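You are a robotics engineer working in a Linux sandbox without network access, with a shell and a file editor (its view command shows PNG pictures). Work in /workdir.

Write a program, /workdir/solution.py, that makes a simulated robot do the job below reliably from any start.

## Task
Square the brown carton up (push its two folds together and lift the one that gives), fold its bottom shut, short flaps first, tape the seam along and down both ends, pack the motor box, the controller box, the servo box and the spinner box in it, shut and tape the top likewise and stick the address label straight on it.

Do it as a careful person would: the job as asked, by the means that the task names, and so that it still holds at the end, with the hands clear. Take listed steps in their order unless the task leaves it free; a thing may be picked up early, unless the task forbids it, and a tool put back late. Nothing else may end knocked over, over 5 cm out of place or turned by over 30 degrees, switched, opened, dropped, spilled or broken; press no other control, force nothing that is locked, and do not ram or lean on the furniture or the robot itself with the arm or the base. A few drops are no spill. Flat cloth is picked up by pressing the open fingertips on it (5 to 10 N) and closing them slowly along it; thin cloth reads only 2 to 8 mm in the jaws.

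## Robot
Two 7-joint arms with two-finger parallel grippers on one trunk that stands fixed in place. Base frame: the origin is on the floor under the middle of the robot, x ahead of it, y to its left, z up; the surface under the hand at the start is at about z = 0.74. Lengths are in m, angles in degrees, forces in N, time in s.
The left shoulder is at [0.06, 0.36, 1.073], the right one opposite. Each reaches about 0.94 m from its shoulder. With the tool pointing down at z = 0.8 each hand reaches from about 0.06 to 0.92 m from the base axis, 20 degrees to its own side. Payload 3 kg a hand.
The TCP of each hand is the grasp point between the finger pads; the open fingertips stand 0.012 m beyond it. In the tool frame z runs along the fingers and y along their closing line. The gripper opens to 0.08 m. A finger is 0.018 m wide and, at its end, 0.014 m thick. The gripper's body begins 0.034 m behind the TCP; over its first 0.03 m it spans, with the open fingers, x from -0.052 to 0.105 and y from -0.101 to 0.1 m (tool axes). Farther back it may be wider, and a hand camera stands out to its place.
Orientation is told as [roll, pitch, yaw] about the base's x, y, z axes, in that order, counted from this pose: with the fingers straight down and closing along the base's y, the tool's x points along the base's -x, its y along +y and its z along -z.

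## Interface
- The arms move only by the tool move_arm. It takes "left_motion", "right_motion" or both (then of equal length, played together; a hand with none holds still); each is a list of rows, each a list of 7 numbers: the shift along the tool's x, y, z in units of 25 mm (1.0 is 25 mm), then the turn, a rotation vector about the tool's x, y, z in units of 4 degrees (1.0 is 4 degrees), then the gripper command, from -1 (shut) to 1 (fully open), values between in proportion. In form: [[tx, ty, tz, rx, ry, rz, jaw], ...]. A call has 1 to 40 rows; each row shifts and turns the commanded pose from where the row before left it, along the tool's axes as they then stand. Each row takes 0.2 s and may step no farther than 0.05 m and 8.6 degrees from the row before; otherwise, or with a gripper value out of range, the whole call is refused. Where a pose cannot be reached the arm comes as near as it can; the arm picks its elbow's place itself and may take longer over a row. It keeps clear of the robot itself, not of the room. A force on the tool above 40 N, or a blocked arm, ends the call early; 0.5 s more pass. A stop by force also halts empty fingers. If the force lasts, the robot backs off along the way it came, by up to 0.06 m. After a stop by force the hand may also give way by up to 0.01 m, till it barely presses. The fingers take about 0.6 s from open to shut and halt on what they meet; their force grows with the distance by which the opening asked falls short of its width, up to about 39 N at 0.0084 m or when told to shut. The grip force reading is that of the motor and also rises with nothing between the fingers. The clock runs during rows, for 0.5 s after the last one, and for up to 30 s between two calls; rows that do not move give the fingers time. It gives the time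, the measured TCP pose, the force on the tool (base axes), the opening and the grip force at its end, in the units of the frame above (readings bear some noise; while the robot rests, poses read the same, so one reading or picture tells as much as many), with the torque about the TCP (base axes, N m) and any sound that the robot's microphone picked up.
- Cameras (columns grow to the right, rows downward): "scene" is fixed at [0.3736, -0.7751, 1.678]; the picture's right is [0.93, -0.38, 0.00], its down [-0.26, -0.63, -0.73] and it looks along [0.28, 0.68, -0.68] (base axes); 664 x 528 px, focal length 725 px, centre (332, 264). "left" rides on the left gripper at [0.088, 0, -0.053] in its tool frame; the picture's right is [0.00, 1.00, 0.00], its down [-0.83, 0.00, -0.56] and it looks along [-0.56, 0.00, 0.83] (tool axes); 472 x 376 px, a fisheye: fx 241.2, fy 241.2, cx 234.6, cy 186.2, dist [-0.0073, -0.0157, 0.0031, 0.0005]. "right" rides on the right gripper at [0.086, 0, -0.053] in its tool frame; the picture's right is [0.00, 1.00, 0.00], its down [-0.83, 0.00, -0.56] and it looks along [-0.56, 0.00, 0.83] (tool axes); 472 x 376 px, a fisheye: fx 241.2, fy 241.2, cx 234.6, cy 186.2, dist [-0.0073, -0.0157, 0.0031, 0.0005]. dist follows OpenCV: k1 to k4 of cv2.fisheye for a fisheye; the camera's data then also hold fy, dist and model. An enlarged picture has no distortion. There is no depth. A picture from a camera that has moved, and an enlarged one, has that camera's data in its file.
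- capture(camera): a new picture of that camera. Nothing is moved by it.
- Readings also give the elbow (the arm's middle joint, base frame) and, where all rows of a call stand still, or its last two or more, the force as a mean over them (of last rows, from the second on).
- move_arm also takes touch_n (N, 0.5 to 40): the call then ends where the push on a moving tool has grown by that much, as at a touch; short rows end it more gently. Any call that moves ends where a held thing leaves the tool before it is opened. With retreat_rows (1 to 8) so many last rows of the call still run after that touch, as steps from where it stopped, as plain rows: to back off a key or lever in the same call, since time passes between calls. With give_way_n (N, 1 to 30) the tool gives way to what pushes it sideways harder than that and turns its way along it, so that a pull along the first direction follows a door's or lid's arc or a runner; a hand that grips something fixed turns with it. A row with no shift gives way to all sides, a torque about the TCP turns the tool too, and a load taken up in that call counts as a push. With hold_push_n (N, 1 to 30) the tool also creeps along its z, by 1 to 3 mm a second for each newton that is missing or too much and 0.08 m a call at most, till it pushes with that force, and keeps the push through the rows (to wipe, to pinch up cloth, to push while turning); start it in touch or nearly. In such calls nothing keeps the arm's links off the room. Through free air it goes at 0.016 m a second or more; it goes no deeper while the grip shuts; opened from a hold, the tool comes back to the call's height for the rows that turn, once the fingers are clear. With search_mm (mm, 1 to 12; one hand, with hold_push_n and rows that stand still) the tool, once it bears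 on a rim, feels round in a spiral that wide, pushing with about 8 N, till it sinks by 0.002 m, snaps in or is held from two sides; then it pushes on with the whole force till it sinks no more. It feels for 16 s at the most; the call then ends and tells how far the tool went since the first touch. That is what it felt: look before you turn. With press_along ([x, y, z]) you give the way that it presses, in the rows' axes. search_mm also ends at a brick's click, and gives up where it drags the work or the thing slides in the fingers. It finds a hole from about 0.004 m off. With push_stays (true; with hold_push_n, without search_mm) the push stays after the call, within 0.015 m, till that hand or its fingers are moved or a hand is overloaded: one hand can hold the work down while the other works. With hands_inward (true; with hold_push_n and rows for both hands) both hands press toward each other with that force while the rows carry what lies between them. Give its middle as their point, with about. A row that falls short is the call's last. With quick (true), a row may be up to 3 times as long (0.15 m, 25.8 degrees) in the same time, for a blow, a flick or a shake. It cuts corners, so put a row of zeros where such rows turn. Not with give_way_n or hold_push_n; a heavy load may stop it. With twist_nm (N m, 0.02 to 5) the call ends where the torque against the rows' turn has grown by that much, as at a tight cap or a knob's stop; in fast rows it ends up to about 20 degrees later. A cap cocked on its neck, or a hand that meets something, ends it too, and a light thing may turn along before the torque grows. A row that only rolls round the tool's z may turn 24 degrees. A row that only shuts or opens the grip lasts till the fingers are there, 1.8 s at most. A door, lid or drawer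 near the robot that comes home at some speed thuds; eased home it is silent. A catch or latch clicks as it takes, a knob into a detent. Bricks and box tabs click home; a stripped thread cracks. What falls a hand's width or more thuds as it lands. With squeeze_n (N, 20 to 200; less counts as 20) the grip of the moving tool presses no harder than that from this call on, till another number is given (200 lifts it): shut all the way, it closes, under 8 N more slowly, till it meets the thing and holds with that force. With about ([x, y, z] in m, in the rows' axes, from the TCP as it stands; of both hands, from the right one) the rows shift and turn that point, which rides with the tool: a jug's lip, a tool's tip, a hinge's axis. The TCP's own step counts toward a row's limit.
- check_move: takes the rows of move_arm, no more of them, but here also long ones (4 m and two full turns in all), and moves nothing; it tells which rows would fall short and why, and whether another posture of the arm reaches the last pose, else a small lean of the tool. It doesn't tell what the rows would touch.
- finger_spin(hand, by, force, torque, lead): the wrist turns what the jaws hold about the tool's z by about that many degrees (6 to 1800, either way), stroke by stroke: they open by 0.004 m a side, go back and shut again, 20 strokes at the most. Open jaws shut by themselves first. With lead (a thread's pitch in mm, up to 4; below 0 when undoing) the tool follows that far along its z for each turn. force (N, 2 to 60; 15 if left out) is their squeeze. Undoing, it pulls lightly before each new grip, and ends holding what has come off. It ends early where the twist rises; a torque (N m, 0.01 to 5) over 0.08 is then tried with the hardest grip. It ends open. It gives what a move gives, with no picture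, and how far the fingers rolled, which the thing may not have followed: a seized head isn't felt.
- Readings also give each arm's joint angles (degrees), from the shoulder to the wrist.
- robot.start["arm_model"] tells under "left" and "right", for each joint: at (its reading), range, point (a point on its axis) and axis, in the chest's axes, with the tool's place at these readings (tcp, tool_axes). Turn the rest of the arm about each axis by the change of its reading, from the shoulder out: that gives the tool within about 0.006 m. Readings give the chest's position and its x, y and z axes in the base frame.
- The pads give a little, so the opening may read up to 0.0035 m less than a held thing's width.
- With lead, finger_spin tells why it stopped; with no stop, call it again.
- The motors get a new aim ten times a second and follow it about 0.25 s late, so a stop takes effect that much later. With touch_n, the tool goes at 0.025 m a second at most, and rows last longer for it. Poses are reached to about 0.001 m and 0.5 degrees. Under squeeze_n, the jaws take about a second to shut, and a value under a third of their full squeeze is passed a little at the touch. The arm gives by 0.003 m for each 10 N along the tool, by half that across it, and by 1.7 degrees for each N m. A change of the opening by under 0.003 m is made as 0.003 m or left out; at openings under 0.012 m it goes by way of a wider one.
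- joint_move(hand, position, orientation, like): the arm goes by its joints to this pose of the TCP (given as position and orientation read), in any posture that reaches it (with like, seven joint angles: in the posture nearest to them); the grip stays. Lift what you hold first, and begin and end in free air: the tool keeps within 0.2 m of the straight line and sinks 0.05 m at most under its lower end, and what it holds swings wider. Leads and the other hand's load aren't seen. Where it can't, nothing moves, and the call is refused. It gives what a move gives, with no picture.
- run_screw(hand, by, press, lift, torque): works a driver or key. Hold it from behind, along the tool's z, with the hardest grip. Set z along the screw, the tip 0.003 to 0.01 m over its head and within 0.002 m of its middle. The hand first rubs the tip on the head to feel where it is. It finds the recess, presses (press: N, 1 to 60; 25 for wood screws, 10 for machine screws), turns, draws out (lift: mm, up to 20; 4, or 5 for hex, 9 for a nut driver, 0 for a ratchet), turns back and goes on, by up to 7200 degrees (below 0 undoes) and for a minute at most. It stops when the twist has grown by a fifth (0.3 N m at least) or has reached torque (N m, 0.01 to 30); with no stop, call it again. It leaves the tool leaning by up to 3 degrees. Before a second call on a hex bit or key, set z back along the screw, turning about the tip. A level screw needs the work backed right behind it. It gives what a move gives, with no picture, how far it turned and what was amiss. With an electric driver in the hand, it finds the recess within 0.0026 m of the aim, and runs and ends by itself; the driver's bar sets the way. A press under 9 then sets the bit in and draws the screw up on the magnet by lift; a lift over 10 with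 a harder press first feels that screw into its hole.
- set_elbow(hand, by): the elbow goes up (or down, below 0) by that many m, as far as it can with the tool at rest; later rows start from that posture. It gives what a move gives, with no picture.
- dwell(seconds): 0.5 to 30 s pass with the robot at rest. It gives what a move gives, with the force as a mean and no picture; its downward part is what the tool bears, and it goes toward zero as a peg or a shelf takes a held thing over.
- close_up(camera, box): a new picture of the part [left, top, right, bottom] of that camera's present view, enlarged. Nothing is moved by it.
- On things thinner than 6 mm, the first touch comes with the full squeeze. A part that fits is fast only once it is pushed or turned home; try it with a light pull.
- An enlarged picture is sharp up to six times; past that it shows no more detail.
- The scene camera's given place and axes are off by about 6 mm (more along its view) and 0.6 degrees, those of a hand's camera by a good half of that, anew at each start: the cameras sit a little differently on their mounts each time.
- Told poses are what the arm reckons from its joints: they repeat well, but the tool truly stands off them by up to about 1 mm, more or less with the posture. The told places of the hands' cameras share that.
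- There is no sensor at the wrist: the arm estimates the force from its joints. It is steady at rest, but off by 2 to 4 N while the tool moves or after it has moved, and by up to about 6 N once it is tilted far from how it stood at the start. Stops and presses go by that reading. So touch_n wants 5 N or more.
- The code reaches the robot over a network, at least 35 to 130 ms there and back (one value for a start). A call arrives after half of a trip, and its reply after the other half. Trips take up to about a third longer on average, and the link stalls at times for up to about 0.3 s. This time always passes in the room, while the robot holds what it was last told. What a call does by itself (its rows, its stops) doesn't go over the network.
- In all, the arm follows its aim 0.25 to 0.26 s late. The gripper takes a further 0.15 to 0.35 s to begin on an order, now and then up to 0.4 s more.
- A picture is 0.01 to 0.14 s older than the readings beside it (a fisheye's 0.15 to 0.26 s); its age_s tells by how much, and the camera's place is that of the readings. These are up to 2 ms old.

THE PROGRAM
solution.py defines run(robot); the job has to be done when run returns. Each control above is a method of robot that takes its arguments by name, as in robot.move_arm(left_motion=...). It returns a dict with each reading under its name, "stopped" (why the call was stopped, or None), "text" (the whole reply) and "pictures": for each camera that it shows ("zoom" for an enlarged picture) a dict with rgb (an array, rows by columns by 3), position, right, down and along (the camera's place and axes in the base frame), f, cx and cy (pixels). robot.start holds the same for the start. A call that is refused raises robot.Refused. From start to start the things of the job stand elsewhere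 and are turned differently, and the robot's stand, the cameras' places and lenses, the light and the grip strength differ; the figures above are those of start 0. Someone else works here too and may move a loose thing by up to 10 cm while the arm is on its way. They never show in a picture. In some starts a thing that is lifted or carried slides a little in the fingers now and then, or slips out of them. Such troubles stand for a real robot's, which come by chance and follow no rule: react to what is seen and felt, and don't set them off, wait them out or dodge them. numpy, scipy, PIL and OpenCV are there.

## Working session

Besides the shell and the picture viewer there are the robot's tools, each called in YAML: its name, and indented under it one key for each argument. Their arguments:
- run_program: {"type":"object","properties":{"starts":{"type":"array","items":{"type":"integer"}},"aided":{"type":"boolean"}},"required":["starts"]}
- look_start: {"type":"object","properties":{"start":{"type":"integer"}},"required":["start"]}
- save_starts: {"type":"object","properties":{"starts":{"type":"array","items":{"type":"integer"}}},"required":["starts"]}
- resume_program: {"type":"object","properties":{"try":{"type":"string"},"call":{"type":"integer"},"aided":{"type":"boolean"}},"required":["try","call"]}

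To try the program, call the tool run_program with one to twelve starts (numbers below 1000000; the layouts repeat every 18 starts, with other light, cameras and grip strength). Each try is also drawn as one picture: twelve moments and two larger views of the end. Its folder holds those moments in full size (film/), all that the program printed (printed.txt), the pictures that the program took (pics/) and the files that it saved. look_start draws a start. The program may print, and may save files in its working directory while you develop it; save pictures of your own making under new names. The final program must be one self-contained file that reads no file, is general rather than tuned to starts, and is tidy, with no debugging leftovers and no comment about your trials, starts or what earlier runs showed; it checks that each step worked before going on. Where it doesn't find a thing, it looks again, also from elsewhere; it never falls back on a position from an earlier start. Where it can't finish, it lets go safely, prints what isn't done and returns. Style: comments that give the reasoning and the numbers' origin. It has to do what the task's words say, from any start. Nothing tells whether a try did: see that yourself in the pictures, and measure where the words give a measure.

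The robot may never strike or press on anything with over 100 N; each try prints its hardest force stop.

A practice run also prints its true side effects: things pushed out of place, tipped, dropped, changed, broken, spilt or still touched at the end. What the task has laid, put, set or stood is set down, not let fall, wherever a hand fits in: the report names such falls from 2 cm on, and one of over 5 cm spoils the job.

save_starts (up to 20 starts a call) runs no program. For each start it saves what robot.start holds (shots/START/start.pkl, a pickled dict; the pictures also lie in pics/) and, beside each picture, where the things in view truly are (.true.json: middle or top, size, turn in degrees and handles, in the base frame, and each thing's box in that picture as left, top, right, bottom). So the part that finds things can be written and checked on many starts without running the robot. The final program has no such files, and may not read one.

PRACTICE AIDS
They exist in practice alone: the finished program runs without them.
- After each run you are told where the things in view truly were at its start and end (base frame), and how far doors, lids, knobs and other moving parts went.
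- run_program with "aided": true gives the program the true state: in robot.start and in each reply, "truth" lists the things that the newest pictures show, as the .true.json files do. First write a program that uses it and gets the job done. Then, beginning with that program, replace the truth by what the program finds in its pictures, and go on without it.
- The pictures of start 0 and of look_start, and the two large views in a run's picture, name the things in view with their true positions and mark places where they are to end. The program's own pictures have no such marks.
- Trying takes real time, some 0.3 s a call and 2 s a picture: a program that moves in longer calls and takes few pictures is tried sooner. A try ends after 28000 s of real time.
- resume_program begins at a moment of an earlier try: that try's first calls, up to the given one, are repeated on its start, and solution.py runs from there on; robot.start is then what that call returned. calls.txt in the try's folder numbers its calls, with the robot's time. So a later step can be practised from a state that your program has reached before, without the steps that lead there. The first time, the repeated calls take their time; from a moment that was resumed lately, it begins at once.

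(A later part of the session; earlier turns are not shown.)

View /workdir/v/b.png

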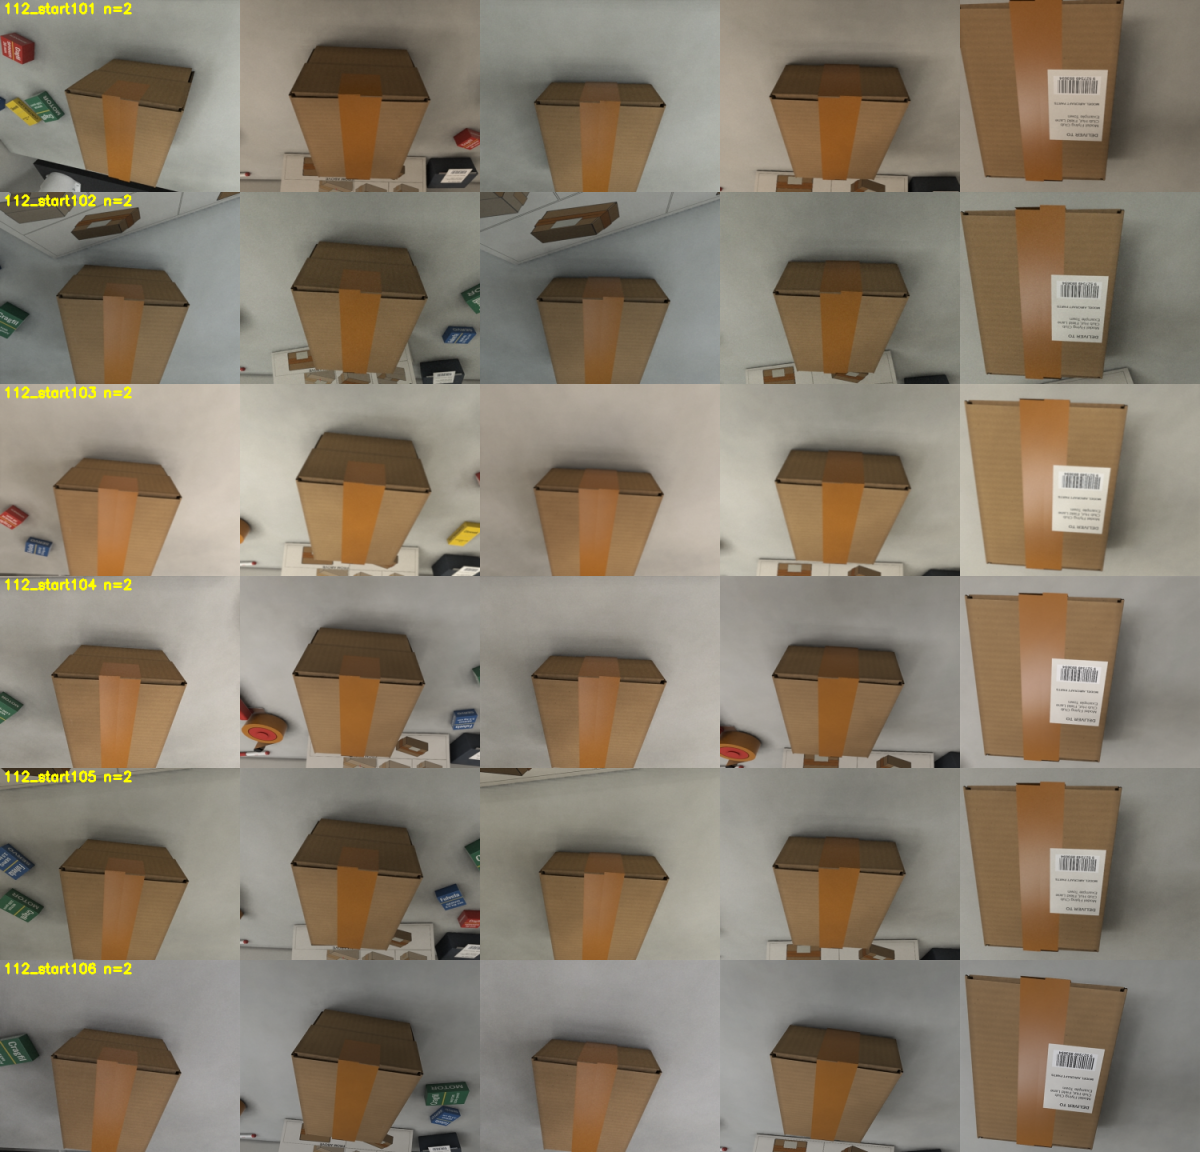

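View /workdir/v/a.png

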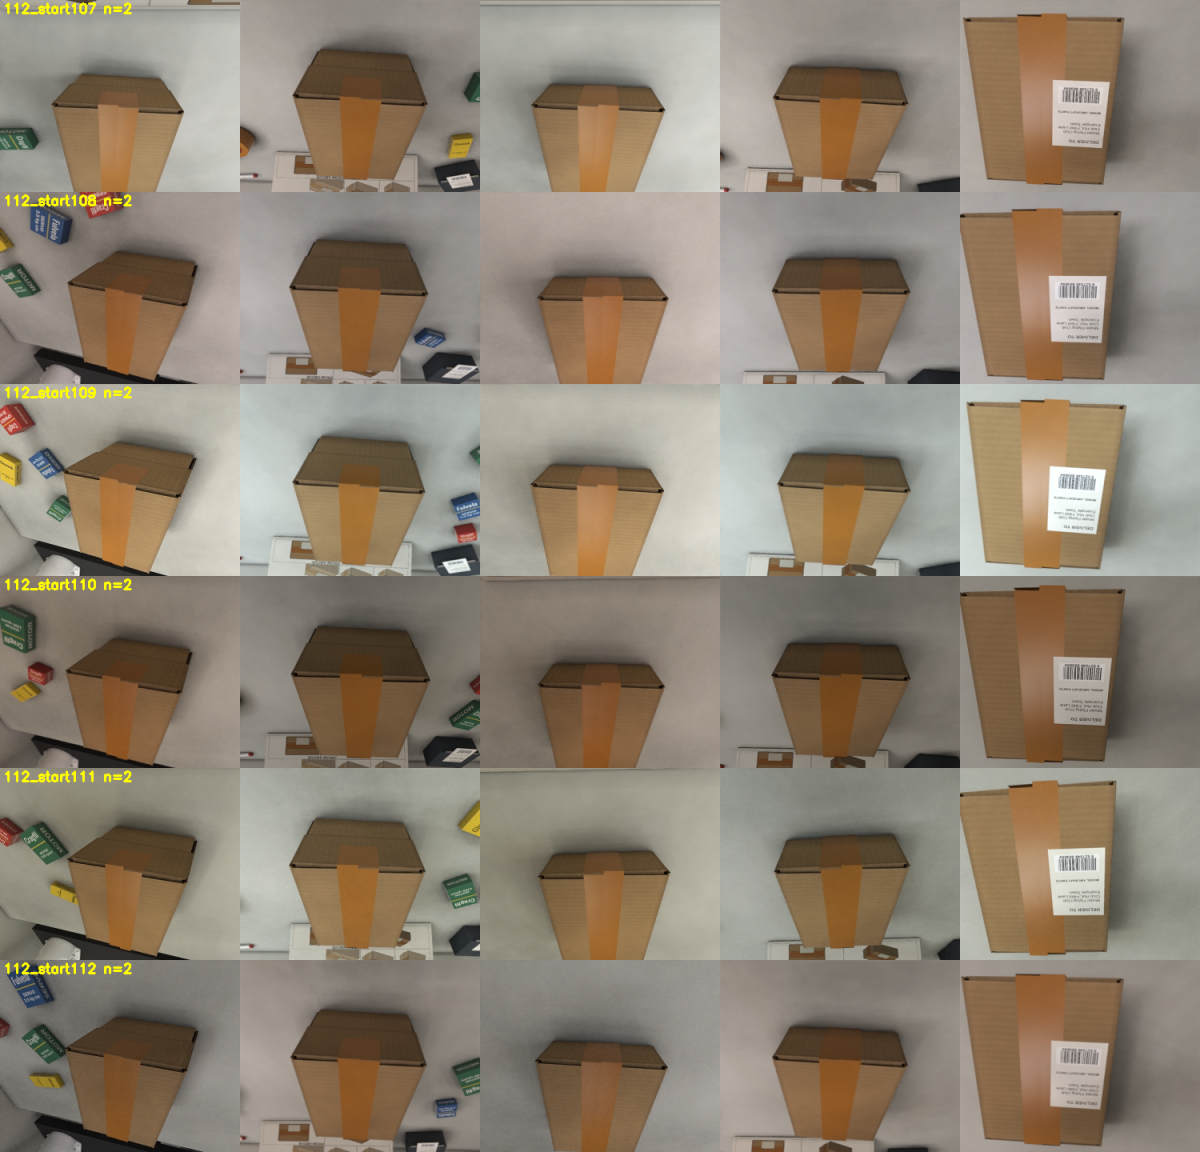

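```bash
cd /workdir && cmp solution.py runs/112_start112/solution.py && cmp solution.py runs/111_start91/solution.py && echo same; for k in "held thing left" "passed its limit" "label is not on" "has been moved" "packed, taped and labelled"; do echo "$k: $(cat runs/11[12]_start*/printed.txt | grep -c "$k") times in $(grep -l "$k" runs/11[12]_start*/printed.txt | wc -l) tries"; done; cat runs/11[12]_start*/printed.txt | grep -v "held thing left\|passed its limit\|label is not on\|has been moved\|packed, taped" | head
```

```text
same
held thing left: 8 times in 5 tries
passed its limit: 2 times in 2 tries
label is not on: 6 times in 6 tries
has been moved: 13 times in 9 tries
packed, taped and labelled: 22 times in 22 tries
```

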